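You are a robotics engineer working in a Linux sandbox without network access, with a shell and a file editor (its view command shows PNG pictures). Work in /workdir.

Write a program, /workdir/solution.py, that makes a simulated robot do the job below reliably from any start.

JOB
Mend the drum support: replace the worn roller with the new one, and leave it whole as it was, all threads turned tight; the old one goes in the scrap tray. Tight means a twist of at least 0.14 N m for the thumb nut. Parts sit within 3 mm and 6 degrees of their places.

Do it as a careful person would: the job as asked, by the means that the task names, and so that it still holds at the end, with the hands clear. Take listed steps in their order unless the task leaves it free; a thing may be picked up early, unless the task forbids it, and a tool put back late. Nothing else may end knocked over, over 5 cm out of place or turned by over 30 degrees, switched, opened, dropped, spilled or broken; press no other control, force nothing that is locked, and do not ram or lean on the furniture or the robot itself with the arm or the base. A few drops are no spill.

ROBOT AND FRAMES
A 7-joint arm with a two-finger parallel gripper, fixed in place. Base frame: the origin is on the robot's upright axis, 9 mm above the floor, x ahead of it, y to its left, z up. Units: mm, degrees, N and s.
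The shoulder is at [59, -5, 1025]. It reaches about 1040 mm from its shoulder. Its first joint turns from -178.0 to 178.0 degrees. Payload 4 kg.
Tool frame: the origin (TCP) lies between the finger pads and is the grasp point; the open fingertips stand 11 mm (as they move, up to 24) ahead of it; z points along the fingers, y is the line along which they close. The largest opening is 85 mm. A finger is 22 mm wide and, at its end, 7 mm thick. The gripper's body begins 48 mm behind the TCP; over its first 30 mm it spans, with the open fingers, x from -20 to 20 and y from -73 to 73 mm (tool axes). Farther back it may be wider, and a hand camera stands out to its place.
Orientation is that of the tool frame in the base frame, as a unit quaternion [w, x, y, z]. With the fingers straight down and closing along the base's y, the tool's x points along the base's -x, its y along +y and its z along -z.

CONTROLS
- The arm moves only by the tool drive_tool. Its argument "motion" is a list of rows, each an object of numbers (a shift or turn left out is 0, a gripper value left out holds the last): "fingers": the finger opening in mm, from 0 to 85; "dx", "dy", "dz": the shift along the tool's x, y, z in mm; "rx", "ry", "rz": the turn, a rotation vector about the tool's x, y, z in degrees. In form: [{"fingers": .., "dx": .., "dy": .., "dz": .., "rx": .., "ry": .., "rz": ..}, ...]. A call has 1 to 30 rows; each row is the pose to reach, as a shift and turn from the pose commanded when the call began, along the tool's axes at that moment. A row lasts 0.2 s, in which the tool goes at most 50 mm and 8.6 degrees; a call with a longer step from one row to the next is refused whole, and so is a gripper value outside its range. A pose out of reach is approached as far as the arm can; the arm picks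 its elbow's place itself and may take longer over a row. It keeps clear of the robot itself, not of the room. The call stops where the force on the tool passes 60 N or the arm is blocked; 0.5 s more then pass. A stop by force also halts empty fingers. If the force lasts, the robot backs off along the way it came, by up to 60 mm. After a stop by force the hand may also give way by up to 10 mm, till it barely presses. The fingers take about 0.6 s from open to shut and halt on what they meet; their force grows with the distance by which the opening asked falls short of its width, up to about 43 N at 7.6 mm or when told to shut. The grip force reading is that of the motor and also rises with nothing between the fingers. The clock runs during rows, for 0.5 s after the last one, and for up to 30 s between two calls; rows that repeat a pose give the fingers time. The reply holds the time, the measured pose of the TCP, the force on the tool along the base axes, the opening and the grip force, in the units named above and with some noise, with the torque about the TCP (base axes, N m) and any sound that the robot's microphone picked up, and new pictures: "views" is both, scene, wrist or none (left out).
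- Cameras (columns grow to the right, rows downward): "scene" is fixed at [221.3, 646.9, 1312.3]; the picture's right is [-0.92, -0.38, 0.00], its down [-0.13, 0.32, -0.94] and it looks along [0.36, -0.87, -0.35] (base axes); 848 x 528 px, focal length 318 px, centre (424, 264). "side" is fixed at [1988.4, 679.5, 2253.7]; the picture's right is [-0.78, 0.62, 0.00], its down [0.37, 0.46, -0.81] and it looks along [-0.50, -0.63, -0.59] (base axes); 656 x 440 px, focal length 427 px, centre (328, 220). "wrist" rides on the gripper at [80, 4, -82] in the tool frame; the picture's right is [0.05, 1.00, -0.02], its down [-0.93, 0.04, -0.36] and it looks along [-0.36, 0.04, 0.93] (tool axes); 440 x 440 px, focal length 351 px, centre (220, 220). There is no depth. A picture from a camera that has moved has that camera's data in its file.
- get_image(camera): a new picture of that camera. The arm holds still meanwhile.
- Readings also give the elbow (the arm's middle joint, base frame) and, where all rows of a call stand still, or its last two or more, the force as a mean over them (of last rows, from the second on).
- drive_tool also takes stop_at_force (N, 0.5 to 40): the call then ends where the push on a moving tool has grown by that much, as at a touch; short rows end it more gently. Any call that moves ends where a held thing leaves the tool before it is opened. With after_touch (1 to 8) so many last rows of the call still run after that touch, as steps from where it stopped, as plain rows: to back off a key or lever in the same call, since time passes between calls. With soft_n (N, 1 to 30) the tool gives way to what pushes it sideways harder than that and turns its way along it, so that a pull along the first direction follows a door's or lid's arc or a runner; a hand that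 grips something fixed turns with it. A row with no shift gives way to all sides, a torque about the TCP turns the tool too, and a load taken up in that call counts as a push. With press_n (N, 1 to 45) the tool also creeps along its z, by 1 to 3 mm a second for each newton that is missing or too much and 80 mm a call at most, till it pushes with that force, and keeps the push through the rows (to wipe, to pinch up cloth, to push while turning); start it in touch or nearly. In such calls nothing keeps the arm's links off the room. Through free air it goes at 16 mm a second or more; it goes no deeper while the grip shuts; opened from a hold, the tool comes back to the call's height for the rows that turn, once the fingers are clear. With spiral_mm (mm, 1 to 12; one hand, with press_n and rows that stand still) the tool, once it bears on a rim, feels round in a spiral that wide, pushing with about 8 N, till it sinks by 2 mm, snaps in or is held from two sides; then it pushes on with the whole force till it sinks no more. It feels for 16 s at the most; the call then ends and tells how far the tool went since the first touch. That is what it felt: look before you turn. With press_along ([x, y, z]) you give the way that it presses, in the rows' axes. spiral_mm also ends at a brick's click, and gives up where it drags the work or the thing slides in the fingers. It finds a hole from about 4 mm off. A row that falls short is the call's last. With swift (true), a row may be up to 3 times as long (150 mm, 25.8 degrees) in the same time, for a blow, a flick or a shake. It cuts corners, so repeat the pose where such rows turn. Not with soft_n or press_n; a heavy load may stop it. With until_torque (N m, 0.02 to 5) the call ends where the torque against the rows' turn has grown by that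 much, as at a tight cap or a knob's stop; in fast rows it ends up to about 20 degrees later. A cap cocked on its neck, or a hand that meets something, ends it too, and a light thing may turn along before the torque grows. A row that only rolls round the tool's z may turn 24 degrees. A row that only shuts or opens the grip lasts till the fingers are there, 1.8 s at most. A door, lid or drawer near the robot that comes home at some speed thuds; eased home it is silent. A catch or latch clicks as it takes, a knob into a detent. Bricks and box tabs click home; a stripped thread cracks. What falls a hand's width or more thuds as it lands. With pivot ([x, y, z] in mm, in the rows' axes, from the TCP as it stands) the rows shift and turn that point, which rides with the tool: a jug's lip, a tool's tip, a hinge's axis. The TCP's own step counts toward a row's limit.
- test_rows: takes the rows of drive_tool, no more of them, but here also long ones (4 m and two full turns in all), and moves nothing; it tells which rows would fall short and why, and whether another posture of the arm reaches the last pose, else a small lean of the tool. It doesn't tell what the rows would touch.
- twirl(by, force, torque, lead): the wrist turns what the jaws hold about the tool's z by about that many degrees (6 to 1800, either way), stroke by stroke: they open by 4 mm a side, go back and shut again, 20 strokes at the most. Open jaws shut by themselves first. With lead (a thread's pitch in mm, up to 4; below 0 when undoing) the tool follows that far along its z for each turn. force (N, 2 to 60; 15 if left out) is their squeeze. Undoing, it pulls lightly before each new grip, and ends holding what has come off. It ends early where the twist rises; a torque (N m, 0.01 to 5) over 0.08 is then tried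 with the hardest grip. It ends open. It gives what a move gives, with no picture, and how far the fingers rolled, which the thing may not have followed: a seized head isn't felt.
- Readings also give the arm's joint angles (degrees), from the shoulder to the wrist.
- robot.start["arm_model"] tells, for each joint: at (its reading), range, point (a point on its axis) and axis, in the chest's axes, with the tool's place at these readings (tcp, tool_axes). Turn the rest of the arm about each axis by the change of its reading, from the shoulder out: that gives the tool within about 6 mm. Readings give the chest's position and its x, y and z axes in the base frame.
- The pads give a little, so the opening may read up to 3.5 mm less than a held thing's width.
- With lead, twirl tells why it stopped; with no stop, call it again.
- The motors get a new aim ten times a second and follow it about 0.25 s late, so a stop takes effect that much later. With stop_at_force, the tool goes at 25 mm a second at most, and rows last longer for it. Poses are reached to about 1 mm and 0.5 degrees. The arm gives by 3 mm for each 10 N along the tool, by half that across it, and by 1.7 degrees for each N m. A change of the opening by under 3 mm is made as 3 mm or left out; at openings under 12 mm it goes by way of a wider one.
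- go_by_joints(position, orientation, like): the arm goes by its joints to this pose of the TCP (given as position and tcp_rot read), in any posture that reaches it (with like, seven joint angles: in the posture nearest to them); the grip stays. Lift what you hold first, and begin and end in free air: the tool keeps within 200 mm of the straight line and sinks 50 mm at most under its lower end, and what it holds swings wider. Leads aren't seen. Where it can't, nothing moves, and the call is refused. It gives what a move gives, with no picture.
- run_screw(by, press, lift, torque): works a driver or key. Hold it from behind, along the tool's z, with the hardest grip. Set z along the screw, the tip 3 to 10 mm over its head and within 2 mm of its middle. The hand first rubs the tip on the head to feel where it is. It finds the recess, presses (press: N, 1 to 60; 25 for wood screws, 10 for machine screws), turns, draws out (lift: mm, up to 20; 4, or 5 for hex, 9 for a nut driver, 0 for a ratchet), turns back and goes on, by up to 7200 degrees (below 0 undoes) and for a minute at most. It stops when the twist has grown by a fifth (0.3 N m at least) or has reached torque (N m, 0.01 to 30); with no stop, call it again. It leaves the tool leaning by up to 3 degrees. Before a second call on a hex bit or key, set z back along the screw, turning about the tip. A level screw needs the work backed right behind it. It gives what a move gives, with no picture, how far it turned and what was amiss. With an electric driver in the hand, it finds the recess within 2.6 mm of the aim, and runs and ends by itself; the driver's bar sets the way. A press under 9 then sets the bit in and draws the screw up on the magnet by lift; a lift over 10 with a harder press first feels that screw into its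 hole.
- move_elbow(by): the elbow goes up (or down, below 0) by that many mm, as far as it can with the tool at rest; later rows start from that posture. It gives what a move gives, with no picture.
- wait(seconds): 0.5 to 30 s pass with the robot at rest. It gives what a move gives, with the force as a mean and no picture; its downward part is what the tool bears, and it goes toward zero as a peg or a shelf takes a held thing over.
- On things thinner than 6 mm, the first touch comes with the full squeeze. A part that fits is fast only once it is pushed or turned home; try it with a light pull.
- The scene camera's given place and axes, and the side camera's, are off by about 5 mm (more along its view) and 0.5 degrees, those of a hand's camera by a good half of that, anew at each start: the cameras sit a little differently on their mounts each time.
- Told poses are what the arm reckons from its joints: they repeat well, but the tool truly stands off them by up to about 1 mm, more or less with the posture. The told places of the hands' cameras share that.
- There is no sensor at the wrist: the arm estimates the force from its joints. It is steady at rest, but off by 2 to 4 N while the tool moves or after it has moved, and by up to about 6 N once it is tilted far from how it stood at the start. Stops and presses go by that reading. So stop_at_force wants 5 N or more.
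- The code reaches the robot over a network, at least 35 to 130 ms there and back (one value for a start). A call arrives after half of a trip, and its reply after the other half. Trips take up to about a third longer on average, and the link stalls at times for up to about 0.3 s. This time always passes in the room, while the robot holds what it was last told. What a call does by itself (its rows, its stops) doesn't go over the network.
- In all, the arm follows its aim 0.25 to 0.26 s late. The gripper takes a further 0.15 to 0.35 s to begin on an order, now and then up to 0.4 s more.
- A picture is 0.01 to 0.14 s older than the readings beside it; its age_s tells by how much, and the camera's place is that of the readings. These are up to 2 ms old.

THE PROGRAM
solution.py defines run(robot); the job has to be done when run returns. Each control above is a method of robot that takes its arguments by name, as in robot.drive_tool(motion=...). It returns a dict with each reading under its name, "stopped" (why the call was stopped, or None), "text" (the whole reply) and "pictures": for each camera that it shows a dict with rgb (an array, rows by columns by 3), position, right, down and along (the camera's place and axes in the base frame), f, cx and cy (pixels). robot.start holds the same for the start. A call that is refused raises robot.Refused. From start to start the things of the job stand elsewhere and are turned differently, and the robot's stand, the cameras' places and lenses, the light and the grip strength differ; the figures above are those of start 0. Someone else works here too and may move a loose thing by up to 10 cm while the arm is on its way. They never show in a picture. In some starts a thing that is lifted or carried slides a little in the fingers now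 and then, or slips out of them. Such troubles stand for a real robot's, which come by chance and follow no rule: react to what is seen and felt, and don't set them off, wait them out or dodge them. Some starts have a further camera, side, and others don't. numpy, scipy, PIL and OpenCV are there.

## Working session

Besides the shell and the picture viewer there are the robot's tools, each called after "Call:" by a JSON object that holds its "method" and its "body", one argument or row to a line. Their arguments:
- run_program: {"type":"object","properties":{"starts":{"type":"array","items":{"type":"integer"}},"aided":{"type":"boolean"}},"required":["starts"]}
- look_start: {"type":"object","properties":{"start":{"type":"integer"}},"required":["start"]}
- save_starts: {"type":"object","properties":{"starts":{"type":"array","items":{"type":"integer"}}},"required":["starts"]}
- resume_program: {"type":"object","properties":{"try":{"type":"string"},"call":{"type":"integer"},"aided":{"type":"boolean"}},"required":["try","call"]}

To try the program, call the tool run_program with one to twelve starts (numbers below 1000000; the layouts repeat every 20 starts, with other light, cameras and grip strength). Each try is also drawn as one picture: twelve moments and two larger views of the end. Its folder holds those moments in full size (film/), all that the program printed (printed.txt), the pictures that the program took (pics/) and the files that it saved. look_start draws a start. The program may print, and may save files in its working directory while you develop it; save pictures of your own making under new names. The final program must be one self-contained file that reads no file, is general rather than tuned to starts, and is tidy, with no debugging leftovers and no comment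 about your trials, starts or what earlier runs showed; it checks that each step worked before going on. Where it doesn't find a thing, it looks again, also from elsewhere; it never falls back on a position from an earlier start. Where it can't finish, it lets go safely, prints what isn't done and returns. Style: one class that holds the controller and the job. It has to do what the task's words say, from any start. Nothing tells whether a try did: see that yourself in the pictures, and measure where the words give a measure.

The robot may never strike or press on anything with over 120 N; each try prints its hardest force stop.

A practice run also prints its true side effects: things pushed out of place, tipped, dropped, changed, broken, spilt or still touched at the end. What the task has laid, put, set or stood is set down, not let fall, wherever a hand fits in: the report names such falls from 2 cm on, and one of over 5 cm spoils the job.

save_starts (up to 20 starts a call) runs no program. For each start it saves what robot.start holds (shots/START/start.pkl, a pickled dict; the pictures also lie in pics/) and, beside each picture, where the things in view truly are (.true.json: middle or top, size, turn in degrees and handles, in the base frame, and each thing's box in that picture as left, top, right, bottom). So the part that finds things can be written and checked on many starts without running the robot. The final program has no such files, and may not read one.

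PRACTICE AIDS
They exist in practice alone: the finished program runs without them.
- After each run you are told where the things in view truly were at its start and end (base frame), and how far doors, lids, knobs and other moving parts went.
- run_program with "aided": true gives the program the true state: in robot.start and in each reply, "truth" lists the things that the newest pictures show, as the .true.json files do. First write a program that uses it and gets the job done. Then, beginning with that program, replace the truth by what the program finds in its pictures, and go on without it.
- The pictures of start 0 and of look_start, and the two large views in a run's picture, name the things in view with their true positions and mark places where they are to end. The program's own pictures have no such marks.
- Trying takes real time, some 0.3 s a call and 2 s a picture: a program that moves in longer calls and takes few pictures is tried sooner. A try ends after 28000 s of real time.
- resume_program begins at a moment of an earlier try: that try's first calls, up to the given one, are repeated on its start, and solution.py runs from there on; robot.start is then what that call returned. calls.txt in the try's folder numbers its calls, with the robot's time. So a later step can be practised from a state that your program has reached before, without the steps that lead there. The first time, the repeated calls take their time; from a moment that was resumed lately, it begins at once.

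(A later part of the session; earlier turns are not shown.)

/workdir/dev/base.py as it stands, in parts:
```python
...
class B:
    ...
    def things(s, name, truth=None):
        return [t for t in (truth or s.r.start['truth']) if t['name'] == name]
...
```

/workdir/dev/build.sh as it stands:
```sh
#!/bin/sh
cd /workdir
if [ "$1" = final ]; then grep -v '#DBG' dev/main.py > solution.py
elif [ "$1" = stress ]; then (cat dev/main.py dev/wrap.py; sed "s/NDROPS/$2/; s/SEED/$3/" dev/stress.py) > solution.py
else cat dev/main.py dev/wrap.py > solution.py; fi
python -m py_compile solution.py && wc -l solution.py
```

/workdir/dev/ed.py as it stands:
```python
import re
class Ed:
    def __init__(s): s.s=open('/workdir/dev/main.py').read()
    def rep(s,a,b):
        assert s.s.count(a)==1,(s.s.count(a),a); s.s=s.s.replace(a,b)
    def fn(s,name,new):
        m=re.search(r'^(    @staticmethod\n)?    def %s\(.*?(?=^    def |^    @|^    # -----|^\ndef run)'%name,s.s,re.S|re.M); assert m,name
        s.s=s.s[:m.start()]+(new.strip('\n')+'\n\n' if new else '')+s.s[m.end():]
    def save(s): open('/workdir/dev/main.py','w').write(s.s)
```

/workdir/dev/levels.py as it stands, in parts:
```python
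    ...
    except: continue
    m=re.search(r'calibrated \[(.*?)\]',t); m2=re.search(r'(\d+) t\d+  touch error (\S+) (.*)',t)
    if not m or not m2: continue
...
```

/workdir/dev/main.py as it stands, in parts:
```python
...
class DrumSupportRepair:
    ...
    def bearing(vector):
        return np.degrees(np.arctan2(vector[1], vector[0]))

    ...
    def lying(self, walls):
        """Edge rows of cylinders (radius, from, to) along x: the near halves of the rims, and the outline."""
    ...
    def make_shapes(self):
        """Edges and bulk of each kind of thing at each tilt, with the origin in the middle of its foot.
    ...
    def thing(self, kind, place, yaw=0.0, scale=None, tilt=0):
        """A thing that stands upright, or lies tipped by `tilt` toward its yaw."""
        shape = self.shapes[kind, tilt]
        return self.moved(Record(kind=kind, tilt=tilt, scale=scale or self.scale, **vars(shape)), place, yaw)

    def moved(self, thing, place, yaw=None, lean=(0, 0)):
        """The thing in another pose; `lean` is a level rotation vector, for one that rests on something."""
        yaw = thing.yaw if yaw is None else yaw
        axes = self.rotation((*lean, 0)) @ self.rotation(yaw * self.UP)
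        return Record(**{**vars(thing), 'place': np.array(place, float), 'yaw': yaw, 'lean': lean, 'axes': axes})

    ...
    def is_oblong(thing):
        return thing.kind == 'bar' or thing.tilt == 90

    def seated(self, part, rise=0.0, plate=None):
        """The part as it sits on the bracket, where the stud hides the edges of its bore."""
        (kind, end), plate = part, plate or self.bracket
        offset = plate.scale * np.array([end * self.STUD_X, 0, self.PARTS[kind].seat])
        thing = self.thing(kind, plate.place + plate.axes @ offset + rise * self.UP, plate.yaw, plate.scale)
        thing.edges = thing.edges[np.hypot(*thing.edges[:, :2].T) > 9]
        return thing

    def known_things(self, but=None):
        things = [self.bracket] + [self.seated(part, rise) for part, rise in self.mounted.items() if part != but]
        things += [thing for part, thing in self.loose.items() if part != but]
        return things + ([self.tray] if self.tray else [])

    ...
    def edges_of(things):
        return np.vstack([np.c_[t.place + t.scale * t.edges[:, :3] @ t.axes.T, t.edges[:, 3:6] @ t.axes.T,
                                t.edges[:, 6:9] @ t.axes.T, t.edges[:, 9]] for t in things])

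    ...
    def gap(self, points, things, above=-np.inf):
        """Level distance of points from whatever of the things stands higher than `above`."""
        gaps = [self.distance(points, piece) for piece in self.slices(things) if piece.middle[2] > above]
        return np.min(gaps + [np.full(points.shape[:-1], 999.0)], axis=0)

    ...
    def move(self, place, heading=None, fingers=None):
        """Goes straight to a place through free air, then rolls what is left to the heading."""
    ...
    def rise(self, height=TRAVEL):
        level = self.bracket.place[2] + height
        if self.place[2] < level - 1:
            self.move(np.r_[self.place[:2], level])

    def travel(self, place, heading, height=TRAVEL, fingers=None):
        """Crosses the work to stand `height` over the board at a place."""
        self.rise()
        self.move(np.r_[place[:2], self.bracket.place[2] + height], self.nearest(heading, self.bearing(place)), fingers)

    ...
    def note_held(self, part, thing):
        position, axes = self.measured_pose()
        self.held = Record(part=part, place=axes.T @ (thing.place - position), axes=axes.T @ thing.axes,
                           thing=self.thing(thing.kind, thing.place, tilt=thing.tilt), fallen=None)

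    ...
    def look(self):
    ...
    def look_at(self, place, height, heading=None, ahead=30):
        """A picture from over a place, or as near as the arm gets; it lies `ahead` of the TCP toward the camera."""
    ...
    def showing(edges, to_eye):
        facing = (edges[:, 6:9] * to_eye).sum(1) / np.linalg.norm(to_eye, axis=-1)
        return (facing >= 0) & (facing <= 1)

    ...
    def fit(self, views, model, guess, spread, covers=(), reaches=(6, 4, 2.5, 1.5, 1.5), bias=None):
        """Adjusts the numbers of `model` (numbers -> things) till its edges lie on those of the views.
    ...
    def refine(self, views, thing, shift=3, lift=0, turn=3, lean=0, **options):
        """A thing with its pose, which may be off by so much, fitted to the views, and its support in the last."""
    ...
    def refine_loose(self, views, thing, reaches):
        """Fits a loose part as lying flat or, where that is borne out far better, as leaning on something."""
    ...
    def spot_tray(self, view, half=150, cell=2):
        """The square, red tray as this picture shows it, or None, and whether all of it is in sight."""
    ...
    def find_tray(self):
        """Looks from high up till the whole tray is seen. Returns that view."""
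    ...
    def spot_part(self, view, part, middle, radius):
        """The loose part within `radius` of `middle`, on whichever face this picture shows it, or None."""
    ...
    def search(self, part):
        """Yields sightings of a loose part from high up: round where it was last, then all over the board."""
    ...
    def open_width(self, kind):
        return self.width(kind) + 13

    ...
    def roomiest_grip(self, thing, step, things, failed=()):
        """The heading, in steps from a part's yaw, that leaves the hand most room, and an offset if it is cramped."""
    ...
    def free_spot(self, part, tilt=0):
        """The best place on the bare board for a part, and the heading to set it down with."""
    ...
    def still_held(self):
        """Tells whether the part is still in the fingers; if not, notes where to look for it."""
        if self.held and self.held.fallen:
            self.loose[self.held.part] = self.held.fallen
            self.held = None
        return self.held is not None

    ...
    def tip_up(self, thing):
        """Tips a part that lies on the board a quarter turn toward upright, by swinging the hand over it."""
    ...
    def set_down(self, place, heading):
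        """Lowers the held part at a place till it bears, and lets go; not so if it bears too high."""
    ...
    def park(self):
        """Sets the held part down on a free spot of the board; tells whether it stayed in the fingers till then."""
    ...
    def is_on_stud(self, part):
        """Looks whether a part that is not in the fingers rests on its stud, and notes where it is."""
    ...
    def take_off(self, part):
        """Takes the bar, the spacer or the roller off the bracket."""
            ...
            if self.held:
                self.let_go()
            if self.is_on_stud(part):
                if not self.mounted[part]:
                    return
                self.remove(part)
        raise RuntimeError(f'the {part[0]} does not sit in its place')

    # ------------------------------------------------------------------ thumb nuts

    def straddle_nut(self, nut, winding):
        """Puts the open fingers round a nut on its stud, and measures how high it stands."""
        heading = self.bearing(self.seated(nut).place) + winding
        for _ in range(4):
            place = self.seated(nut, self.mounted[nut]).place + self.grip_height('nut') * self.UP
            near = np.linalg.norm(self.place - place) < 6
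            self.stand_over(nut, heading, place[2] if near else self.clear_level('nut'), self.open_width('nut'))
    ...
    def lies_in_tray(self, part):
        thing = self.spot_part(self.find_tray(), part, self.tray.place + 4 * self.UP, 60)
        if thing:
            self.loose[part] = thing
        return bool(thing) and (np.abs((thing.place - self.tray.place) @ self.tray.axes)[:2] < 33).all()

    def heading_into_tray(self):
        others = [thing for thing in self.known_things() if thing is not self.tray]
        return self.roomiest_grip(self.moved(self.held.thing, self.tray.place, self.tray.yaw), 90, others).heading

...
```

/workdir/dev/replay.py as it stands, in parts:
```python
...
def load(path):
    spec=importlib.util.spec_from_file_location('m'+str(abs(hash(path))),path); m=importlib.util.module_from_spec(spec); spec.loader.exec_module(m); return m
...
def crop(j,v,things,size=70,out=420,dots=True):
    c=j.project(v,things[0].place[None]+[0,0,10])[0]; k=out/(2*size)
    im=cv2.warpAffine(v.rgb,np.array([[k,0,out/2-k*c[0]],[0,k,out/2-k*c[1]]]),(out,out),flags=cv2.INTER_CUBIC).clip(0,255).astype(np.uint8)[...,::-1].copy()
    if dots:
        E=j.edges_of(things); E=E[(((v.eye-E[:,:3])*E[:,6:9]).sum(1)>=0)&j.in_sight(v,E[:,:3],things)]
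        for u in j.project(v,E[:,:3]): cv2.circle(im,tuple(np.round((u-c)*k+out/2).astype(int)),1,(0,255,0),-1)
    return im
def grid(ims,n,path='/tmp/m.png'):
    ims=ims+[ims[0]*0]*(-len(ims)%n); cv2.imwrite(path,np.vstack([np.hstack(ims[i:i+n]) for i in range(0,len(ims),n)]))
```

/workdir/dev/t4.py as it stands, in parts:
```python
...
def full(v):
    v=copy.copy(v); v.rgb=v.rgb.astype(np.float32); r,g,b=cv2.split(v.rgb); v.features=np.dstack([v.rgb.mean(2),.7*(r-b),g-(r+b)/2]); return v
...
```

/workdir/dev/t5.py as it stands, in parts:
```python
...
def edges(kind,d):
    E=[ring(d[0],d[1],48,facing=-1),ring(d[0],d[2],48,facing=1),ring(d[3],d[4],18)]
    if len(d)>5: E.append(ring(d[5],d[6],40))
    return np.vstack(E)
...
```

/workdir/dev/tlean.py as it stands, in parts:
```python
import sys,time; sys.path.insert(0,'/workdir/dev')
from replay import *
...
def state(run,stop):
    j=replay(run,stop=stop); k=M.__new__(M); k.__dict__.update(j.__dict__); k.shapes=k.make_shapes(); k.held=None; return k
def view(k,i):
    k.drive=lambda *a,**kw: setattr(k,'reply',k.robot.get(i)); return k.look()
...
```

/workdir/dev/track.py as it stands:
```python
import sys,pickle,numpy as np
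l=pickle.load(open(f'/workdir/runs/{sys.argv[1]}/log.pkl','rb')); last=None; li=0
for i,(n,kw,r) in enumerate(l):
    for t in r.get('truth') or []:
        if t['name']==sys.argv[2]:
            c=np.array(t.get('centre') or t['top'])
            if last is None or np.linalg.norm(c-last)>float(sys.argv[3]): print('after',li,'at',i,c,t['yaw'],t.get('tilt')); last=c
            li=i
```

```bash
cd /workdir && python dev/drops.py 018 7 | sed -E 's/ row [0-9]+ [0-9]+ \[[^]]*\] \[[^ ]* ?//; s/stopped in row [0-9]+: the held thing left the/SLIP/g' | cut -c1-210 | grep -v -E -- '-> [0-9]+:(pick 0|on ) s(1.00|0.9.) true t(0|180) z-?[0-9]+ \([^)]*\)(; [0-9]+:on [^;]*)*$'; python dev/track.py 018_start2 'roller bracket' 4
```

```text
== /018_start0 The roller is replaced, both nuts are tight and th
   379 DROP ('nut', 1)-> 389:pick 0 s0.84 true t180 z0 (-151,6)
   396 DROP ('nut', 1)-> 405:on  s0.42 true t180 z0 (-154,0); 418:pick 180 s0.86 true t180 z0 (-154,0); tip -25 0.00 41.20; tip 55 0.00 26.70; 452:pick 0 s0.86 true t45 z-8 (-186,42); 474:pick 0 s0.86 true t46 
== /018_start1 The roller is replaced, both nuts are tight and th
   255 DROP ('worn roller', 1) row 1 2 [0, 0, 66] -> 
   279 DROP ('new roller', 1) row 1 7 [-52, 228, 0] -> 287:on  s0.34 true t0 z17 (69,0); 294:pick 0 s1.00 true t0 z0 (-206,34); 319:on  s0.78 true t0 z51 (-65,-1)
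   322 DROP ('new roller', 1) row 2 6 [179, 116, 0] -> 332:pick 0 s1.00 true t20 z-5 (-168,58); 352:pick 0 s1.00 true t0 z0 (-246,111); 369:on  s1.00 true t0 z17 (-65,-2)
   385 DROP ('spacer', 1)-> 392:on  s0.36 true t0 z4 (-107,-10); 399:pick 0 s1.00 true t0 z4 (-107,-10); 414:on  s0.97 true t0 z38 (-65,-2)
== /018_start2 Stopped: the nut was not found. Not done: tighten
   354 DROP ('nut', 1)-> 362:on  s0.48 true t22 z60 (-62,-2); 378:pick 0 s0.67 true t22 z60 (-62,-2); blocked 13.20; 393:pick 0 s0.71 true t22 z60 (-62,-2); 408:pick 0 s0.53 true t0 z65 (-67,0); 419:pick 0 s0.3
== /018_start4 Stopped: the worn roller was not found. Not done:
   304 DROP ('worn roller', 1) row 8 9 [-355, 16, -25] -> 
== /018_start5 The roller is replaced, both nuts are tight and th
== /018_start6 The roller is replaced, both nuts are tight and th
   237 DROP ('worn roller', 1) row 1 2 [48, 0, 25] -> 
== /018_start7 The roller is replaced, both nuts are tight and th
   233 DROP ('worn roller', 1) row 1 2 [2, -4, 68] -> 
== /018_start8 The roller is replaced, both nuts are tight and th
   216 DROP ('worn roller', 1) row 3 9 [-322, 36, -25] -> 230:pick 0 s0.97 true t180 z0 (108,89); 238 !! None ['heard: thud']
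   280 DROP ('new roller', 1) row 0 6 [-143, 126, 0] -> 288:on  s0.32 true t0 z17 (65,-1); 295:pick 0 s0.98 true t0 z0 (-197,49); 318:on  s1.00 true t0 z17 (-66,-2)
   400 DROP ('nut', 1)-> 408:on  s0.42 true t180 z4 (-117,-26); 422:pick 0 s0.81 true t180 z4 (-117,-26); blocked 5.52; 432:pick 0 s0.86 true t180 z4 (-117,-26); 465:pick 180 s0.91 true t180 z0 (-164,2); tip -2
after 0 at 0 [617. 173. 789.] -36.0 0
after 666 at 667 [616. 197. 789.] -15.0 0
```

```bash
cd /workdir && grep -v -e candidate -e ' spot ' -e tint -e 'stop at' runs/018_start0/log.txt | awk '$1>=430 && $1<=520' | grep -e pick -e grasp -e 'set down' -e tip | cut -c1-120; grep -v -e candidate -e tint -e 'stop at' runs/018_start4/log.txt | awk '$1>=304 && $1<=330' | awk '!/ spot / || $(NF-1)>0.55' | cut -c1-130 | head -12;  grep -e pick -e grasp -e blocked runs/018_start2/log.txt | awk '$1>=640 && $1<=690' | cut -c1-130; python - <<'E'
import pickle,cv2,numpy as np
ims=[]
for run,i in (('018_start0',452),('018_start0',389),('018_start2',362),('018_start4',None)):
    l=pickle.load(open(f'runs/{run}/log.pkl','rb'))
    if i is None:
        best=None
        for k in range(305,len(l)):
            r=l[k][2]
            if not r['pictures']: continue
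            for t in r.get('truth') or []:
                if t['name']=='worn roller':
                    p=r['pictures']['wrist']; d=np.array(t['centre'])-p['position']; z=d@p['along']
                    u=220+p['f']*(d@p['right'])/z; v=220+p['f']*(d@p['down'])/z
                    if 50<u<390 and 50<v<330 and (best is None or z<best[0]): best=(z,k,t)
        i=best[1]; print(i,best[0],best[2]['tilt'],best[2]['foot_top_z'])
    ims.append(cv2.imdecode(l[i][2]['pictures']['wrist']['rgb'],1)[...,::-1])
cv2.imwrite('/tmp/m.png',cv2.resize(np.hstack(ims),None,fx=.8,fy=.8,interpolation=cv2.INTER_AREA))
E
```

```text
433 t641  tip -25 0.00 41.20 [-0.2, 0.0, -0.3]
437 t649  tip 55 0.00 26.70 [-1.1, -1.0, 4.4]
452 t670  pick ('nut', 1) 0 [454.34 347.   733.07] -0.95 0.00 [-13.73  25.25] 0.86
458 t677  grasp ('nut', 1) 1.05 [0. 0. 0.]
466 t688  set down ('nut', 1) -4.11 [-1.9, -2.0, -2.3]
474 t699  pick ('nut', 1) 0 [422.77 317.46 737.99] 3.97 0.00 [-11.72  42.11] 0.86
480 t705  grasp ('nut', 1) -0.45 [0. 0. 0.]
490 t716  pick ('nut', 1) 0 [415.6  320.7  732.35] -1.67 0.00 [0. 0.] 0.95
496 t723  grasp ('nut', 1) -0.45 [0. 0. 0.]
304 DROP ('worn roller', 1) row 8 9 [-355, 16, -25] [737.9, 38.0, 908.7]
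304 t480  LOST ('worn roller', 1) 0.00
307 t483   tray [770.6   71.26 747.54] [ 91.76 117.28] 69.44 False
310 t487   tray [775.36  83.27 747.54] [119.02 117.44] 69.78 True
312 t489   tray [775.08  83.41 747.54] [119.44 117.56] 70.02 True
312 t489   spot worn roller 90 [760.83  24.46 751.31] 70.56 [0. 0.] 0.63 1.00
312 t489   spot worn roller 90 [760.86  24.43 751.21] 250.54 [0. 0.] 0.66 1.00
312 t489   spot worn roller 90 [737.35  52.06 752.17] 429.86 [0. 0.] 0.56 1.00
315 t492   spot worn roller 90 [747.44   2.42 748.19] 251.65 [0. 0.] 0.62 1.00
315 t492   spot worn roller 90 [747.44   2.42 748.16] 431.60 [0. 0.] 0.63 1.00
317 t495   spot worn roller 90 [759.27  21.37 748.79] 73.29 [0. 0.] 0.61 1.00
317 t495   spot worn roller 90 [759.08  21.39 748.56] 253.21 [0. 0.] 0.61 1.00
643 t971  pick ('nut', 1) 90 [615.32 133.65 748.29] -3.66 239.30 [0. 0.] 0.44
661 t999  pick ('nut', 1) 0 [508.97 184.82 749.96] -1.99 0.00 [0. 0.] 0.59
667 t1007  grasp ('nut', 1) -22.91 [ 4.83 -1.29  4.5 ]
684 t1034  pick ('nut', 1) 90 [503.68 181.75 748.33] -3.62 247.23 [0. 0.] 0.52
317 182.65806999999998 90 [741.0, 810.0]
```

View /tmp/m.png

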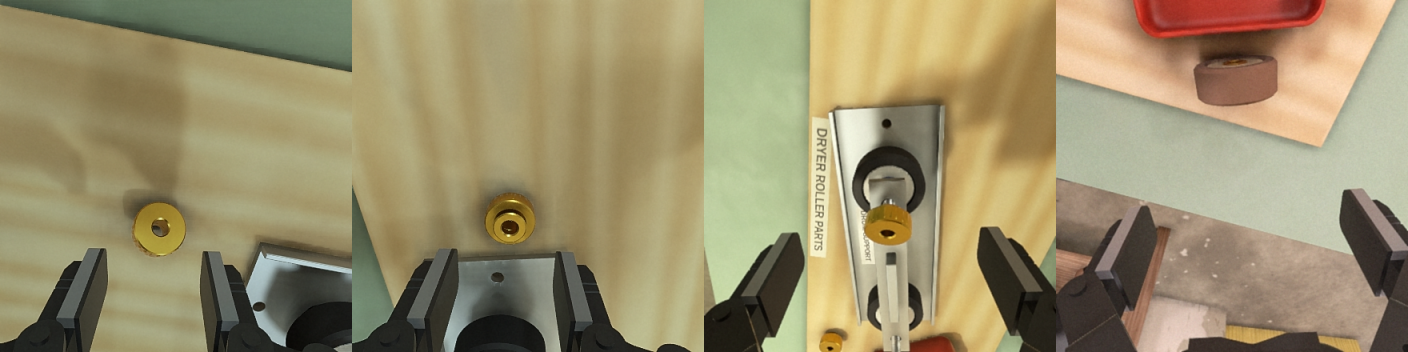

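```bash
cd /workdir && cat runs/01[5678]_*/log.txt | grep ' pick ' | sed -E "s/.* pick \('([a-z ]+)'[^)]*\) ([0-9]+) .* ([0-9.]+)$/\1 \2 \3/" | awk '{k=$1" "$(NF-1); a[k]=a[k]" "$NF} END{for(k in a) print k":"a[k]}' | python -c "
import sys
for l in sys.stdin:
    k,v=l.split(':'); v=sorted(map(float,v.split())); print(k,len(v),v[:14],v[len(v)//2])"
cat > dev/tface.py <<'E'
import sys,glob,re; sys.path.insert(0,'/workdir/dev')
from tlean import *
np.set_printoptions(precision=2)
res={0:[],180:[]}
for d in sorted(glob.glob('/workdir/runs/01[578]_*')):
    run=d.split('/')[-1]; L=[x for x in open(d+'/log.txt') if " pick ('nut'" in x]
    k=state(run,25)
    for x in L[:6]:
        i=int(x.split()[0]); r=k.robot.l[i][2]
        T=[t for t in r['truth'] if t['name']=='thumb nut' and np.hypot(*np.subtract(t['centre'],r['position'])[:2])<8 and t['tilt'] in(0,180) and t['centre'][2]<k.bracket.place[2]+30]
        if not T: continue
        a=max(n for n in range(i) if k.robot.l[n][2]['pictures']); vs=[view(k,a),view(k,i)]
        p=np.array(re.search(r'\[(.*?)\]',x).group(1).split(),float); p[2]=k.bracket.place[2]
        out=[]
        for tilt in (0,180):
            t1,s1=k.refine(vs[:1],k.thing('nut',p,tilt=tilt),lift=4.5,reaches=(4,2.5,1.5,1.5))
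            t2,s2=k.refine(vs,t1,lift=4.5,reaches=(8,6,4,2.5,1.5,1.5)); out+=[s1,s2,t2.place[2]-p[2]]
        res[T[0]['tilt']].append(out)
for t,v in res.items():
    v=np.array(v); print('true',t,len(v),'cols: up(s1,s2,z) inv(s1,s2,z)'); print(np.percentile(v,[0,50,100],axis=0)); print('inv-up',np.percentile(v[:,3]-v[:,0],[0,10,50,90,100]),np.percentile(v[:,4]-v[:,1],[0,10,50,90,100]))
E
python dev/tface.py
```

```text
nut 90 7 [0.43, 0.44, 0.45, 0.52, 0.52, 0.52, 0.88] 0.52
new 90 1 [0.17] 0.17
worn 0 6 [0.42, 0.49, 0.91, 0.97, 0.97, 0.97] 0.97
bar 0 29 [0.0, 0.88, 0.91, 0.93, 0.93, 0.94, 0.94, 0.95, 0.95, 0.95, 0.96, 0.97, 0.97, 0.97] 0.98
spacer 0 44 [0.0, 0.84, 0.88, 0.9, 0.9, 0.9, 0.9, 0.91, 0.91, 0.93, 0.95, 0.95, 0.97, 0.97] 0.98
new 0 37 [0.02, 0.9, 0.97, 0.97, 0.98, 0.98, 0.98, 0.99, 0.99, 0.99, 0.99, 0.99, 0.99, 0.99] 1.0
nut 180 13 [0.52, 0.81, 0.84, 0.86, 0.86, 0.88, 0.89, 0.91, 0.91, 0.92, 0.94, 0.94, 0.95] 0.89
nut 0 83 [0.39, 0.53, 0.56, 0.59, 0.59, 0.59, 0.66, 0.67, 0.71, 0.75, 0.81, 0.84, 0.86, 0.86] 0.95
true 0 54 cols: up(s1,s2,z) inv(s1,s2,z)
[[ 0.27  0.91 -3.33  0.25  0.25 -4.28]
 [ 0.95  0.97 -0.94  0.56  0.51  4.87]
 [ 1.    1.    1.26  0.79  0.57  6.64]]
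inv-up [-0.46 -0.43 -0.4  -0.23  0.09] [-0.7  -0.55 -0.46 -0.42 -0.38]
true 180 12 cols: up(s1,s2,z) inv(s1,s2,z)
[[ 0.53  0.75 -7.7   0.83  0.82 -2.04]
 [ 0.84  0.84 -5.4   0.89  0.9   0.31]
 [ 0.92  0.91 -0.71  0.96  0.97  5.03]]
inv-up [-0.06 -0.03  0.09  0.17  0.4 ] [-0.05 -0.02  0.08  0.15  0.16]
```

```bash
cd /workdir && cat > dev/ttread.py <<'E'
import sys; sys.path.insert(0,'/workdir/dev')
from tlean import *
np.set_printoptions(precision=2)
k=state('018_start4',60); vs=[view(k,i) for i in (312,315,317)]
for r,h in ((27.85,9),(27.85,10),(27.85,11),(27.3,10),(27.3,11),(26.8,10)):
    e,b=k.lying([(r,-h,h)]); k.shapes['worn roller',90]=type(k.bracket)(edges=np.vstack(e),bulk=np.array(b))
    out=[]
    for v in vs:
        t,s=k.refine([v],k.thing('worn roller',[747.4,2.4,747.5],71.6,tilt=90),lift=4.5,reaches=(6,4,2.5,1.5,1.5)); out+=[s,t.place[2]-747.5]
    print(r,h,np.array(out))
k.shapes=k.make_shapes(); ims=[]
for v in vs[1:]:
    t,s=k.refine([v],k.thing('worn roller',[747.4,2.4,747.5],71.6,tilt=90),lift=4.5,reaches=(6,4,2.5,1.5,1.5))
    E=k.edges_of([t]); t.edges=t.edges[k.showing(E,v.eye-E[:,:3])]; c=k.moved(t,t.place+[0,0,18]); c.edges=c.edges[:0]; c.bulk=c.bulk[:0]; t.bulk=t.bulk[:0]
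    ims.append(crop(k,v,[c,t],size=40 if v is vs[1] else 70,out=360))
grid(ims,2)
E
python dev/ttread.py
```

```text
27.85 9 [0.81 2.79 0.62 0.66 0.58 0.9 ]
27.85 10 [0.72 3.09 0.63 0.47 0.63 0.55]
27.85 11 [0.86 1.06 0.8  0.29 0.8  0.98]
27.3 10 [0.8  5.98 0.82 5.07 0.66 4.74]
27.3 11 [0.81 0.5  0.74 2.5  0.77 4.96]
26.8 10 [0.66 4.8  0.82 8.47 0.73 8.82]
```

View /tmp/m.png

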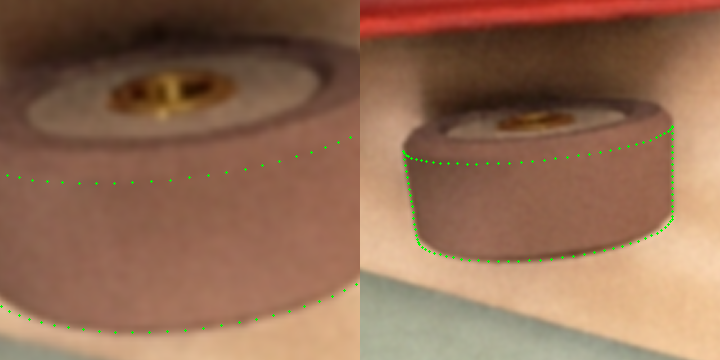

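```bash
cd /workdir && cp dev/main.py dev/main_v15.py && cat > /tmp/e6.py <<'E'
import sys; sys.path.insert(0,'/workdir/dev')
from ed import Ed
e=Ed()
e.rep("self.lying([(27.85, -9, 9)])","self.lying([(27.85, -10.8, 10.8)])")
e.rep("""        plate, plate_bulk, bar = [], [(0, 0, 125, 45, 0, 4.7)], []
        for side in (-1, 1):
""","""        plate, plate_bulk, tray_bulk, bar = [], [(0, 0, 125, 45, 0, 4.7)], [(0, 0, 50, 50, 7, 2)], []
        for side in (-1, 1):
            tray_bulk += [(54 * side, 0, 0, 52, 3, 27), (0, 54 * side, 52, 0, 3, 27)]
""")
e.rep("[(0, 0, 50, 50, 7, 29)]),","tray_bulk),")
e.fn('close_in','''
    def examine(self, views, thing):
        """Settles a loose part's face and pose from a far and a near view; returns it with its support."""
        faces, board = [thing], self.bracket.place[2]
        if thing.kind == 'nut' and thing.tilt != 90:
            faces.append(self.moved(self.thing('nut', thing.place, tilt=180 - thing.tilt), thing.place, 0, thing.lean))
        # A nut that lies hub up also shows most edges of an upright one, so it gets the benefit of the doubt.
        thing, support = max((self.refine_loose(views, face, (8, 6, 4, 2.5, 1.5, 1.5)) for face in faces),
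                             key=lambda fit: fit[1] + 0.12 * (fit[0].tilt == 180) - 0.1 * any(fit[0].lean))
        if abs(thing.place[2] - board) < 2.7 and not any(thing.lean):
            thing = self.refine(views, self.moved(thing, np.r_[thing.place[:2], board]))[0]
        return thing, support

    def close_in(self, part, failed):
        """Finds a loose part and brings the open fingers just over it; returns it as seen twice, and the grip."""
        kind, board = part[0], self.bracket.place[2]
        sightings, others = self.search(part), self.known_things(but=part)
        for attempt in range(20):
            last = self.loose[part]
            heading = self.roomiest_grip(last, others, failed).heading
            above = self.look_at(last.place, self.TRAVEL + (40 if kind == 'bar' else 0), heading, 40)
            thing = self.spot_part(above, part, np.r_[last.place[:2], board], 60)
            self.loose[part] = thing or next(sightings)
            if not thing or np.linalg.norm((thing.place - last.place)[:2]) > 15:
                continue
            grip = self.roomiest_grip(thing, others, failed)
            self.travel(thing.place, grip.heading, fingers=self.open_width(kind))
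            by_stud = self.gap(thing.place, others, board + 30) < self.open_width(kind) / 2 + 30
            level = max(board + (108 if by_stud else 68), self.edges_of([thing])[:, 2].max() + 38)
            self.move(np.r_[thing.place[:2], level])
            thing, support = self.examine([above, self.look()], thing)
            self.log(' pick', part, thing.tilt, thing.place, thing.place[2] - board, thing.yaw, thing.lean, support)  #DBG
            if support > max(0.75 - 0.025 * attempt, 0.6):
                self.loose[part] = thing
                return thing, grip
            self.loose[part] = next(sightings)
        raise RuntimeError(f'the {kind} was not found')
''')
e.rep('''    def roomiest_grip(self, thing, step, things, failed=()):
        """The heading, in steps from a part's yaw, that leaves the hand most room, and an offset if it is cramped."""
''','''    def roomiest_grip(self, thing, things, failed=(), step=15):
        """The heading, in steps from a part's yaw, that leaves the hand most room, and an offset if it is cramped."""
''')
e.rep("for heading in thing.yaw + np.arange(0, 360, step)\n","for heading in thing.yaw + np.arange(0, 360, 180 if self.is_oblong(thing) else step)\n")
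e.rep("self.tray.yaw), 90, others).heading","self.tray.yaw), others, step=90).heading")
e.fn('pick_up','''
    def set_right(self, thing):
        """Parks a part that was found leaning, on its side or upside down, and so brings it nearer to upright."""
        part = self.held.part
        self.slant = np.clip(-self.axes[:2, 1] @ thing.lean, -25, 25) if part[0] == 'nut' else 0
        parked = self.park()
        self.slant = 0
        if parked and thing.tilt:
            self.tip_up(self.loose[part])

    def pick_up(self, part):
        """Finds a loose part, stands it up if it has fallen over, grips it and sees how it sits in the fingers."""
        failed = []
        for _ in range(12):
            thing, grip = self.close_in(part, failed)
            if self.grasp(part, thing, grip.offset):
                thing, support = self.refine([self.look()], thing, 1, 0, 2, reaches=(3, 2, 1.5, 1.5))
                self.note_held(part, thing)
                self.log('  in hand', self.held.place, self.bearing(self.held.axes[:, 0]), support)  #DBG
                del self.loose[part]
                failed.clear()
                self.rise()
                if self.still_held() and (thing.tilt or any(thing.lean)):
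                    self.set_right(thing)
            else:
                failed.append(self.heading)
                if np.linalg.norm((thing.place - self.seated(part).place)[:2]) < 15 and self.is_on_stud(part):
                    self.take_off(part)
            if self.still_held():
                return
        raise RuntimeError(f'the {part[0]} could not be picked up')
''')
e.rep("""            if tilt:
                room = np""","""            if tilt or self.slant:
                room = np""")
e.rep("""        if kind != 'bar' and ('bar', 0) in self.mounted:
            things.append(self.thing('bar', *self.free_spot(('bar', 0))))""","""        if kind != 'bar' and ('bar', 0) in self.mounted and not slanted:
            things.append(self.thing('bar', *self.free_spot(('bar', 0))))""")
e.rep("            if tilt or self.slant:\n","            if slanted:\n")
e.rep("def free_spot(self, part, tilt=0):","def free_spot(self, part, slanted=False):")
e.rep("self.free_spot(self.held.part, self.held.thing.tilt)","self.free_spot(self.held.part, slanted=self.held.thing.tilt or self.slant)")
e.fn('lies_in_tray','''
    def offset_in_tray(self, part):
        """How far a part is seen to lie from the tray's middle, along both its sides."""
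        thing = self.spot_part(self.find_tray(), part, self.tray.place + 4 * self.UP, 60)
        if not thing:
            return np.full(2, np.inf)
        self.loose[part] = thing
        return np.abs((thing.place - self.tray.place) @ self.tray.axes)[:2]
''')
e.fn('put_in_tray','''
    def put_in_tray(self, part):
        """Sets a part down in the tray; one that fell in is set down anew if the fingers fit round it."""
        for _ in range(5):
            if not self.still_held():
                self.pick_up(part)
            tray, whole = self.spot_tray(self.look_at(self.tray.place, self.TRAVEL + 25, self.heading_into_tray(), 48))
            if not whole or np.linalg.norm(tray.place - self.tray.place) > 5:
                self.find_tray()
            gently = self.still_held() and self.set_down(self.tray.place + 4 * self.UP, self.heading_into_tray())
            if not self.still_held():
                offset = self.offset_in_tray(part)
                if offset.max() < self.IN_TRAY and (gently or offset.min() > 8):
                    return
        raise RuntimeError(f'the {part[0]} could not be set down in the tray')
''')
e.rep("if not self.lies_in_tray(part):","if self.offset_in_tray(part).max() > self.IN_TRAY:")
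e.rep("""    TIGHT = 0.14                    # twist that a tight nut bears
""","""    TIGHT = 0.14                    # twist that a tight nut bears
    IN_TRAY = 36                    # how far from the tray's middle a roller within its walls can be
""")
e.rep("thing, support = self.refine([self.look()], thing, 1, 0, 2, reaches=(3, 2, 1.5, 1.5))\n                self.note_held(part, thing)\n                self.log('  in hand', self.held.place, self.bearing(self.held.axes[:, 0]), support)",
      "self.note_held(part, self.see_in_hand(self.look(), thing)[0])\n                self.log('  in hand', self.held.place, self.bearing(self.held.axes[:, 0]))")
e.rep("self.refine([view], thing, 1, 0, 2, reaches=(3, 2, 1.5, 1.5))","self.see_in_hand(view, thing)")
e.rep("""    def grasp(self, part""","""    def see_in_hand(self, view, thing):
        return self.refine([view], thing, shift=1, turn=2, reaches=(3, 2, 1.5, 1.5))

    def grasp(self, part""")
e.rep("""self.seated(part, rise), 0.8, 1.2, 0.5, covers=[self.bracket, *others],
                            reaches=""","""self.seated(part, rise), shift=0.8, lift=1.2, turn=0.5,
                            covers=[self.bracket, *others], reaches=""")
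e.rep("""self.refine(views, guess, 8, 10, 3, 15, reaches=(6, 5, 4, 3, 2, 1.5, 1.5)) for guess in guesses]""",
"""self.refine(views, guess, shift=8, lift=10, lean=15, reaches=(6, 5, 4, 3, 2, 1.5, 1.5))
                     for guess in guesses]""")
e.save()
E
python /tmp/e6.py && awk 'length>120 && !/#DBG/ {print FILENAME": "FNR": "length}' dev/main.py; sh dev/build.sh stress 6 d
```

```text
1467 solution.py
```

Call:
{"method": "run_program", "body": {
  "starts": [9,10,11,12,13,14,15,16],
  "aided": true
}}

```text
start 9: the program ran to its end; ended at 987 s after 632 calls; force stops 0; side effects: none; picture: runs/019_start9/film.png
truly, at the start (base frame, mm): roller bracket middle [583.0, 252.0, 770.0], turned -63.0 degrees; new roller middle [406.0, 493.0, 744.0], turned -169.0 degrees; spacer middle [553.0, 311.0, 779.0], turned -63.0 degrees; new roller middle [612.0, 193.0, 761.0], turned -63.0 degrees; spacer middle [612.0, 193.0, 779.0], turned -63.0 degrees; keeper bar middle [583.0, 252.0, 795.0], turned -63.0 degrees; thumb nut middle [553.0, 311.0, 800.0], turned 173.0 degrees; thumb nut middle [612.0, 193.0, 800.0], turned 74.0 degrees; worn roller middle [553.0, 311.0, 761.0], turned -63.0 degrees; scrap top [715.0, 110.0, 738.0], turned 136.0 degrees; dryer roller parts board middle [538.0, 273.0, 730.0], turned -50.0 degrees; scrap tray middle [715.0, 110.0, 749.0], turned 136.0 degrees
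truly, at the end (base frame, mm): roller bracket middle [582.0, 250.0, 770.0], turned -63.0 degrees; new roller middle [552.0, 309.0, 761.0], turned -142.0 degrees; spacer middle [551.0, 308.0, 779.0], turned -25.0 degrees; new roller middle [612.0, 192.0, 761.0], turned -63.0 degrees; spacer middle [612.0, 192.0, 779.0], turned -63.0 degrees; keeper bar middle [582.0, 250.0, 795.0], turned -62.0 degrees; thumb nut middle [551.0, 309.0, 799.0], turned -20.0 degrees; thumb nut middle [612.0, 192.0, 799.0], turned -113.0 degrees; worn roller middle [715.0, 111.0, 748.0], turned 136.0 degrees; scrap top [715.0, 111.0, 738.0], turned 136.0 degrees; scrap tray middle [715.0, 111.0, 749.0], turned 136.0 degrees; dryer roller parts board middle [539.0, 273.0, 730.0], turned -50.0 degrees; drum support leaflet middle [763.0, 425.0, 858.0], turned -48.0 degrees
The roller is replaced, both nuts are tight and the worn roller is in the tray.

start 10: the program ran to its end; ended at 1120 s after 744 calls; force stops 0; side effects: none; picture: runs/019_start10/film.png
truly, at the start (base frame, mm): roller bracket middle [243.0, 513.0, 772.0], turned 6.0 degrees; new roller middle [37.0, 586.0, 746.0], turned -7.0 degrees; spacer middle [177.0, 505.0, 782.0], turned 6.0 degrees; new roller middle [310.0, 520.0, 764.0], turned 6.0 degrees; spacer middle [310.0, 520.0, 782.0], turned 6.0 degrees; keeper bar middle [243.0, 513.0, 798.0], turned 6.0 degrees; thumb nut middle [177.0, 505.0, 804.0], turned 83.0 degrees; thumb nut middle [310.0, 520.0, 804.0], turned 44.0 degrees; worn roller middle [177.0, 505.0, 764.0], turned 6.0 degrees; scrap top [469.0, 528.0, 740.0], turned 153.0 degrees; dryer roller parts board middle [219.0, 501.0, 731.0], turned 1.0 degrees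; drum support leaflet middle [166.0, 764.0, 860.0], turned -5.0 degrees
truly, at the end (base frame, mm): roller bracket middle [241.0, 513.0, 772.0], turned 6.0 degrees; new roller middle [175.0, 506.0, 764.0], turned -6.0 degrees; spacer middle [175.0, 506.0, 782.0], turned 45.0 degrees; new roller middle [308.0, 520.0, 764.0], turned 6.0 degrees; spacer middle [308.0, 520.0, 782.0], turned 6.0 degrees; keeper bar middle [242.0, 513.0, 798.0], turned 6.0 degrees; thumb nut middle [175.0, 506.0, 803.0], turned 82.0 degrees; thumb nut middle [308.0, 520.0, 803.0], turned 24.0 degrees; worn roller middle [470.0, 529.0, 750.0], turned 7.0 degrees; scrap top [469.0, 528.0, 740.0], turned 153.0 degrees; scrap tray middle [469.0, 528.0, 750.0], turned 153.0 degrees; dryer roller parts board middle [219.0, 501.0, 731.0], turned 1.0 degrees; drum support leaflet middle [166.0, 764.0, 860.0], turned -5.0 degrees
The roller is replaced, both nuts are tight and the worn roller is in the tray.

start 11: the program ran to its end; ended at 746 s after 445 calls; force stops 0; side effects: none; picture: runs/019_start11/film.png
truly, at the start (base frame, mm): roller bracket middle [487.0, 302.0, 771.0], turned -58.0 degrees; new roller middle [367.0, 459.0, 745.0], turned -4.0 degrees; new roller middle [524.0, 245.0, 762.0], turned -58.0 degrees; spacer middle [524.0, 245.0, 781.0], turned -58.0 degrees; keeper bar middle [487.0, 302.0, 797.0], turned -58.0 degrees; thumb nut middle [451.0, 360.0, 801.0], turned -58.0 degrees; thumb nut middle [524.0, 245.0, 803.0], turned 37.0 degrees; worn roller middle [451.0, 360.0, 762.0], turned -58.0 degrees; scrap top [656.0, 75.0, 738.0], turned 124.0 degrees; scrap tray middle [656.0, 75.0, 747.0], turned 124.0 degrees; dryer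 roller parts board middle [485.0, 262.0, 730.0], turned -47.0 degrees
truly, at the end (base frame, mm): roller bracket middle [489.0, 302.0, 771.0], turned -57.0 degrees; new roller middle [575.0, 262.0, 759.0], turned 40.0 degrees; spacer middle [432.0, 230.0, 742.0], turned -115.0 degrees; new roller middle [525.0, 244.0, 762.0], turned -57.0 degrees; spacer middle [525.0, 244.0, 781.0], turned -57.0 degrees; keeper bar middle [337.0, 351.0, 743.0], turned -57.0 degrees; thumb nut middle [288.0, 495.0, 742.0], turned -123.0 degrees; thumb nut middle [528.0, 127.0, 742.0], turned 120.0 degrees; worn roller middle [656.0, 76.0, 748.0], turned -56.0 degrees; scrap top [656.0, 75.0, 738.0], turned 124.0 degrees; small orange t-shirt middle [215.0, 789.0, 756.0], its own corners (two of the hem, then the upper outer ends) [[200.0, 759.0, 734.0], [223.0, 772.0, 727.0], [317.0, 767.0, 726.0], [126.0, 843.0, 727.0]], the middle of its top edge [235.0, 831.0, 727.0], 21% lying open
Stopped: the new roller was not found. Not done: fit the new roller, refit the spacer, refit the bar, tighten the first nut, tighten the second nut, see that the worn roller is still in the tray.

start 12: the program ran to its end; ended at 1099 s after 657 calls; force stops 0; side effects: none; picture: runs/019_start12/film.png
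truly, at the start (base frame, mm): roller bracket middle [584.0, 338.0, 787.0], turned -35.0 degrees; new roller middle [375.0, 367.0, 760.0], turned -139.0 degrees; new roller middle [640.0, 298.0, 778.0], turned -35.0 degrees; spacer middle [640.0, 298.0, 797.0], turned -35.0 degrees; keeper bar middle [584.0, 338.0, 814.0], turned -35.0 degrees; thumb nut middle [527.0, 377.0, 818.0], turned 59.0 degrees; thumb nut middle [640.0, 298.0, 820.0], turned 93.0 degrees; worn roller middle [527.0, 377.0, 778.0], turned -35.0 degrees; scrap top [743.0, 179.0, 754.0], turned -30.0 degrees; dryer roller parts board middle [594.0, 254.0, 745.0], turned -43.0 degrees
truly, at the end (base frame, mm): roller bracket middle [588.0, 337.0, 787.0], turned -35.0 degrees; new roller middle [532.0, 377.0, 778.0], turned -44.0 degrees; new roller middle [644.0, 297.0, 778.0], turned -28.0 degrees; keeper bar middle [588.0, 338.0, 814.0], turned -36.0 degrees; thumb nut middle [531.0, 377.0, 818.0], turned 15.0 degrees; thumb nut middle [644.0, 298.0, 818.0], turned 125.0 degrees; worn roller middle [744.0, 179.0, 765.0], turned -89.0 degrees; scrap top [743.0, 179.0, 754.0], turned -30.0 degrees; scrap tray middle [743.0, 179.0, 764.0], turned -30.0 degrees; dryer roller parts board middle [595.0, 255.0, 745.0], turned -43.0 degrees; drum support leaflet middle [780.0, 485.0, 874.0], turned -33.0 degrees
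The roller is replaced, both nuts are tight and the worn roller is in the tray.

start 13: the program ran to its end; ended at 956 s after 634 calls; force stops 0; side effects: none; picture: runs/019_start13/film.png
truly, at the start (base frame, mm): roller bracket middle [568.0, 170.0, 782.0], turned -46.0 degrees; new roller middle [451.0, 378.0, 756.0], turned -1.0 degrees; spacer middle [522.0, 217.0, 791.0], turned -46.0 degrees; new roller middle [614.0, 123.0, 773.0], turned -46.0 degrees; spacer middle [614.0, 123.0, 791.0], turned -46.0 degrees; keeper bar middle [568.0, 170.0, 807.0], turned -46.0 degrees; thumb nut middle [522.0, 217.0, 812.0], turned -136.0 degrees; thumb nut middle [614.0, 123.0, 811.0], turned -46.0 degrees; worn roller middle [522.0, 217.0, 773.0], turned -46.0 degrees; scrap top [719.0, 3.0, 750.0], turned 87.0 degrees
truly, at the end (base frame, mm): roller bracket middle [567.0, 166.0, 782.0], turned -45.0 degrees; new roller middle [520.0, 213.0, 773.0], turned 163.0 degrees; spacer middle [520.0, 213.0, 791.0], turned 47.0 degrees; new roller middle [613.0, 119.0, 773.0], turned -45.0 degrees; keeper bar middle [567.0, 166.0, 807.0], turned -45.0 degrees; thumb nut middle [520.0, 213.0, 811.0], turned 160.0 degrees; thumb nut middle [613.0, 119.0, 811.0], turned 161.0 degrees; worn roller middle [720.0, 5.0, 760.0], turned 66.0 degrees; scrap top [720.0, 5.0, 750.0], turned 89.0 degrees; scrap tray middle [720.0, 5.0, 760.0], turned 89.0 degrees; dryer roller parts board middle [542.0, 193.0, 742.0], turned -46.0 degrees; drum support leaflet middle [724.0, 366.0, 870.0], turned -51.0 degrees
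The roller is replaced, both nuts are tight and the worn roller is in the tray.

start 14: the program ran to its end; ended at 1151 s after 722 calls; force stops 0; side effects: dr worn was dropped, not set down; picture: runs/019_start14/film.png
truly, at the start (base frame, mm): roller bracket middle [434.0, 304.0, 782.0], turned -48.0 degrees; new roller middle [273.0, 453.0, 757.0], turned 107.0 degrees; spacer middle [390.0, 352.0, 791.0], turned -48.0 degrees; new roller middle [478.0, 256.0, 773.0], turned -48.0 degrees; spacer middle [478.0, 256.0, 791.0], turned -48.0 degrees; keeper bar middle [434.0, 304.0, 807.0], turned -48.0 degrees; thumb nut middle [390.0, 352.0, 811.0], turned -48.0 degrees; thumb nut middle [478.0, 256.0, 813.0], turned -38.0 degrees; worn roller middle [390.0, 352.0, 773.0], turned -48.0 degrees; scrap top [638.0, 181.0, 750.0], turned -143.0 degrees; dryer roller parts board middle [460.0, 340.0, 742.0], turned -43.0 degrees
truly, at the end (base frame, mm): roller bracket middle [438.0, 295.0, 782.0], turned -48.0 degrees; new roller middle [394.0, 343.0, 773.0], turned 180.0 degrees; new roller middle [482.0, 247.0, 773.0], turned -52.0 degrees; spacer middle [482.0, 247.0, 791.0], turned -52.0 degrees; keeper bar middle [438.0, 295.0, 807.0], turned -48.0 degrees; thumb nut middle [394.0, 343.0, 811.0], turned -85.0 degrees; thumb nut middle [482.0, 247.0, 811.0], turned -49.0 degrees; worn roller middle [667.0, 165.0, 760.0], turned -127.0 degrees; scrap top [641.0, 179.0, 750.0], turned -143.0 degrees; scrap tray middle [641.0, 179.0, 760.0], turned -143.0 degrees; dryer roller parts board middle [460.0, 340.0, 742.0], turned -43.0 degrees; drum support leaflet middle [650.0, 541.0, 870.0], turned -44.0 degrees
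The roller is replaced, both nuts are tight and the worn roller is in the tray.

start 15: the program ran to its end; ended at 1194 s after 764 calls; force stops 0; side effects: none; picture: runs/019_start15/film.png
truly, at the start (base frame, mm): roller bracket middle [505.0, 276.0, 788.0], turned -66.0 degrees; new roller middle [345.0, 458.0, 762.0], turned 160.0 degrees; spacer middle [478.0, 337.0, 797.0], turned -66.0 degrees; new roller middle [532.0, 216.0, 779.0], turned -66.0 degrees; spacer middle [532.0, 216.0, 797.0], turned -66.0 degrees; keeper bar middle [505.0, 276.0, 813.0], turned -66.0 degrees; thumb nut middle [478.0, 337.0, 819.0], turned -51.0 degrees; thumb nut middle [532.0, 216.0, 818.0], turned -66.0 degrees; worn roller middle [478.0, 337.0, 779.0], turned -66.0 degrees; scrap top [695.0, 116.0, 756.0], turned -170.0 degrees; dryer roller parts board middle [542.0, 291.0, 747.0], turned -50.0 degrees; scrap tray middle [695.0, 116.0, 766.0], turned -170.0 degrees
truly, at the end (base frame, mm): roller bracket middle [506.0, 277.0, 788.0], turned -66.0 degrees; new roller middle [479.0, 337.0, 779.0], turned -149.0 degrees; spacer middle [479.0, 337.0, 797.0], turned -89.0 degrees; new roller middle [533.0, 217.0, 779.0], turned -66.0 degrees; spacer middle [533.0, 217.0, 797.0], turned -66.0 degrees; keeper bar middle [506.0, 278.0, 813.0], turned -66.0 degrees; thumb nut middle [479.0, 338.0, 818.0], turned -19.0 degrees; thumb nut middle [533.0, 217.0, 818.0], turned -117.0 degrees; worn roller middle [695.0, 118.0, 766.0], turned -80.0 degrees; scrap top [696.0, 116.0, 756.0], turned -170.0 degrees; scrap tray middle [696.0, 116.0, 766.0], turned -170.0 degrees; dryer roller parts board middle [542.0, 291.0, 747.0], turned -50.0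 degrees; drum support leaflet middle [733.0, 447.0, 876.0], turned -50.0 degrees
The roller is replaced, both nuts are tight and the worn roller is in the tray.

start 16: the program ran to its end; ended at 575 s after 326 calls; force stops 0; side effects: none; picture: runs/019_start16/film.png
truly, at the start (base frame, mm): roller bracket middle [467.0, 229.0, 782.0], turned -49.0 degrees; new roller middle [242.0, 470.0, 756.0], turned 179.0 degrees; spacer middle [423.0, 280.0, 792.0], turned -49.0 degrees; new roller middle [512.0, 178.0, 773.0], turned -49.0 degrees; keeper bar middle [467.0, 229.0, 808.0], turned -49.0 degrees; thumb nut middle [423.0, 280.0, 814.0], turned -50.0 degrees; thumb nut middle [512.0, 178.0, 813.0], turned 107.0 degrees; worn roller middle [423.0, 280.0, 773.0], turned -49.0 degrees; scrap top [637.0, 120.0, 749.0], turned 161.0 degrees; dryer roller parts board middle [476.0, 276.0, 741.0], turned -47.0 degrees; drum support leaflet middle [670.0, 466.0, 870.0], turned -43.0 degrees; scrap tray middle [637.0, 120.0, 760.0], turned 161.0 degrees
truly, at the end (base frame, mm): roller bracket middle [468.0, 226.0, 782.0], turned -49.0 degrees; new roller middle [242.0, 470.0, 756.0], turned 179.0 degrees; spacer middle [424.0, 277.0, 792.0], turned -49.0 degrees; new roller middle [512.0, 174.0, 773.0], turned -50.0 degrees; keeper bar middle [468.0, 226.0, 808.0], turned -49.0 degrees; thumb nut middle [424.0, 278.0, 814.0], turned -50.0 degrees; thumb nut middle [549.0, 122.0, 759.0], turned -50.0 degrees; worn roller middle [424.0, 277.0, 773.0], turned -49.0 degrees; scrap top [648.0, 116.0, 749.0], turned 164.0 degrees; dryer roller parts board middle [476.0, 276.0, 741.0], turned -47.0 degrees; drum support leaflet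 middle [670.0, 466.0, 870.0], turned -43.0 degrees; scrap tray middle [648.0, 116.0, 760.0], turned 164.0 degrees
Stopped: the nut was not found. Not done: undo the first nut, undo the second nut, take off the bar, take off the spacer, scrap the worn roller, fit the new roller, refit the spacer, refit the bar, tighten the first nut, tighten the second nut, see that the worn roller is still in the tray.
```

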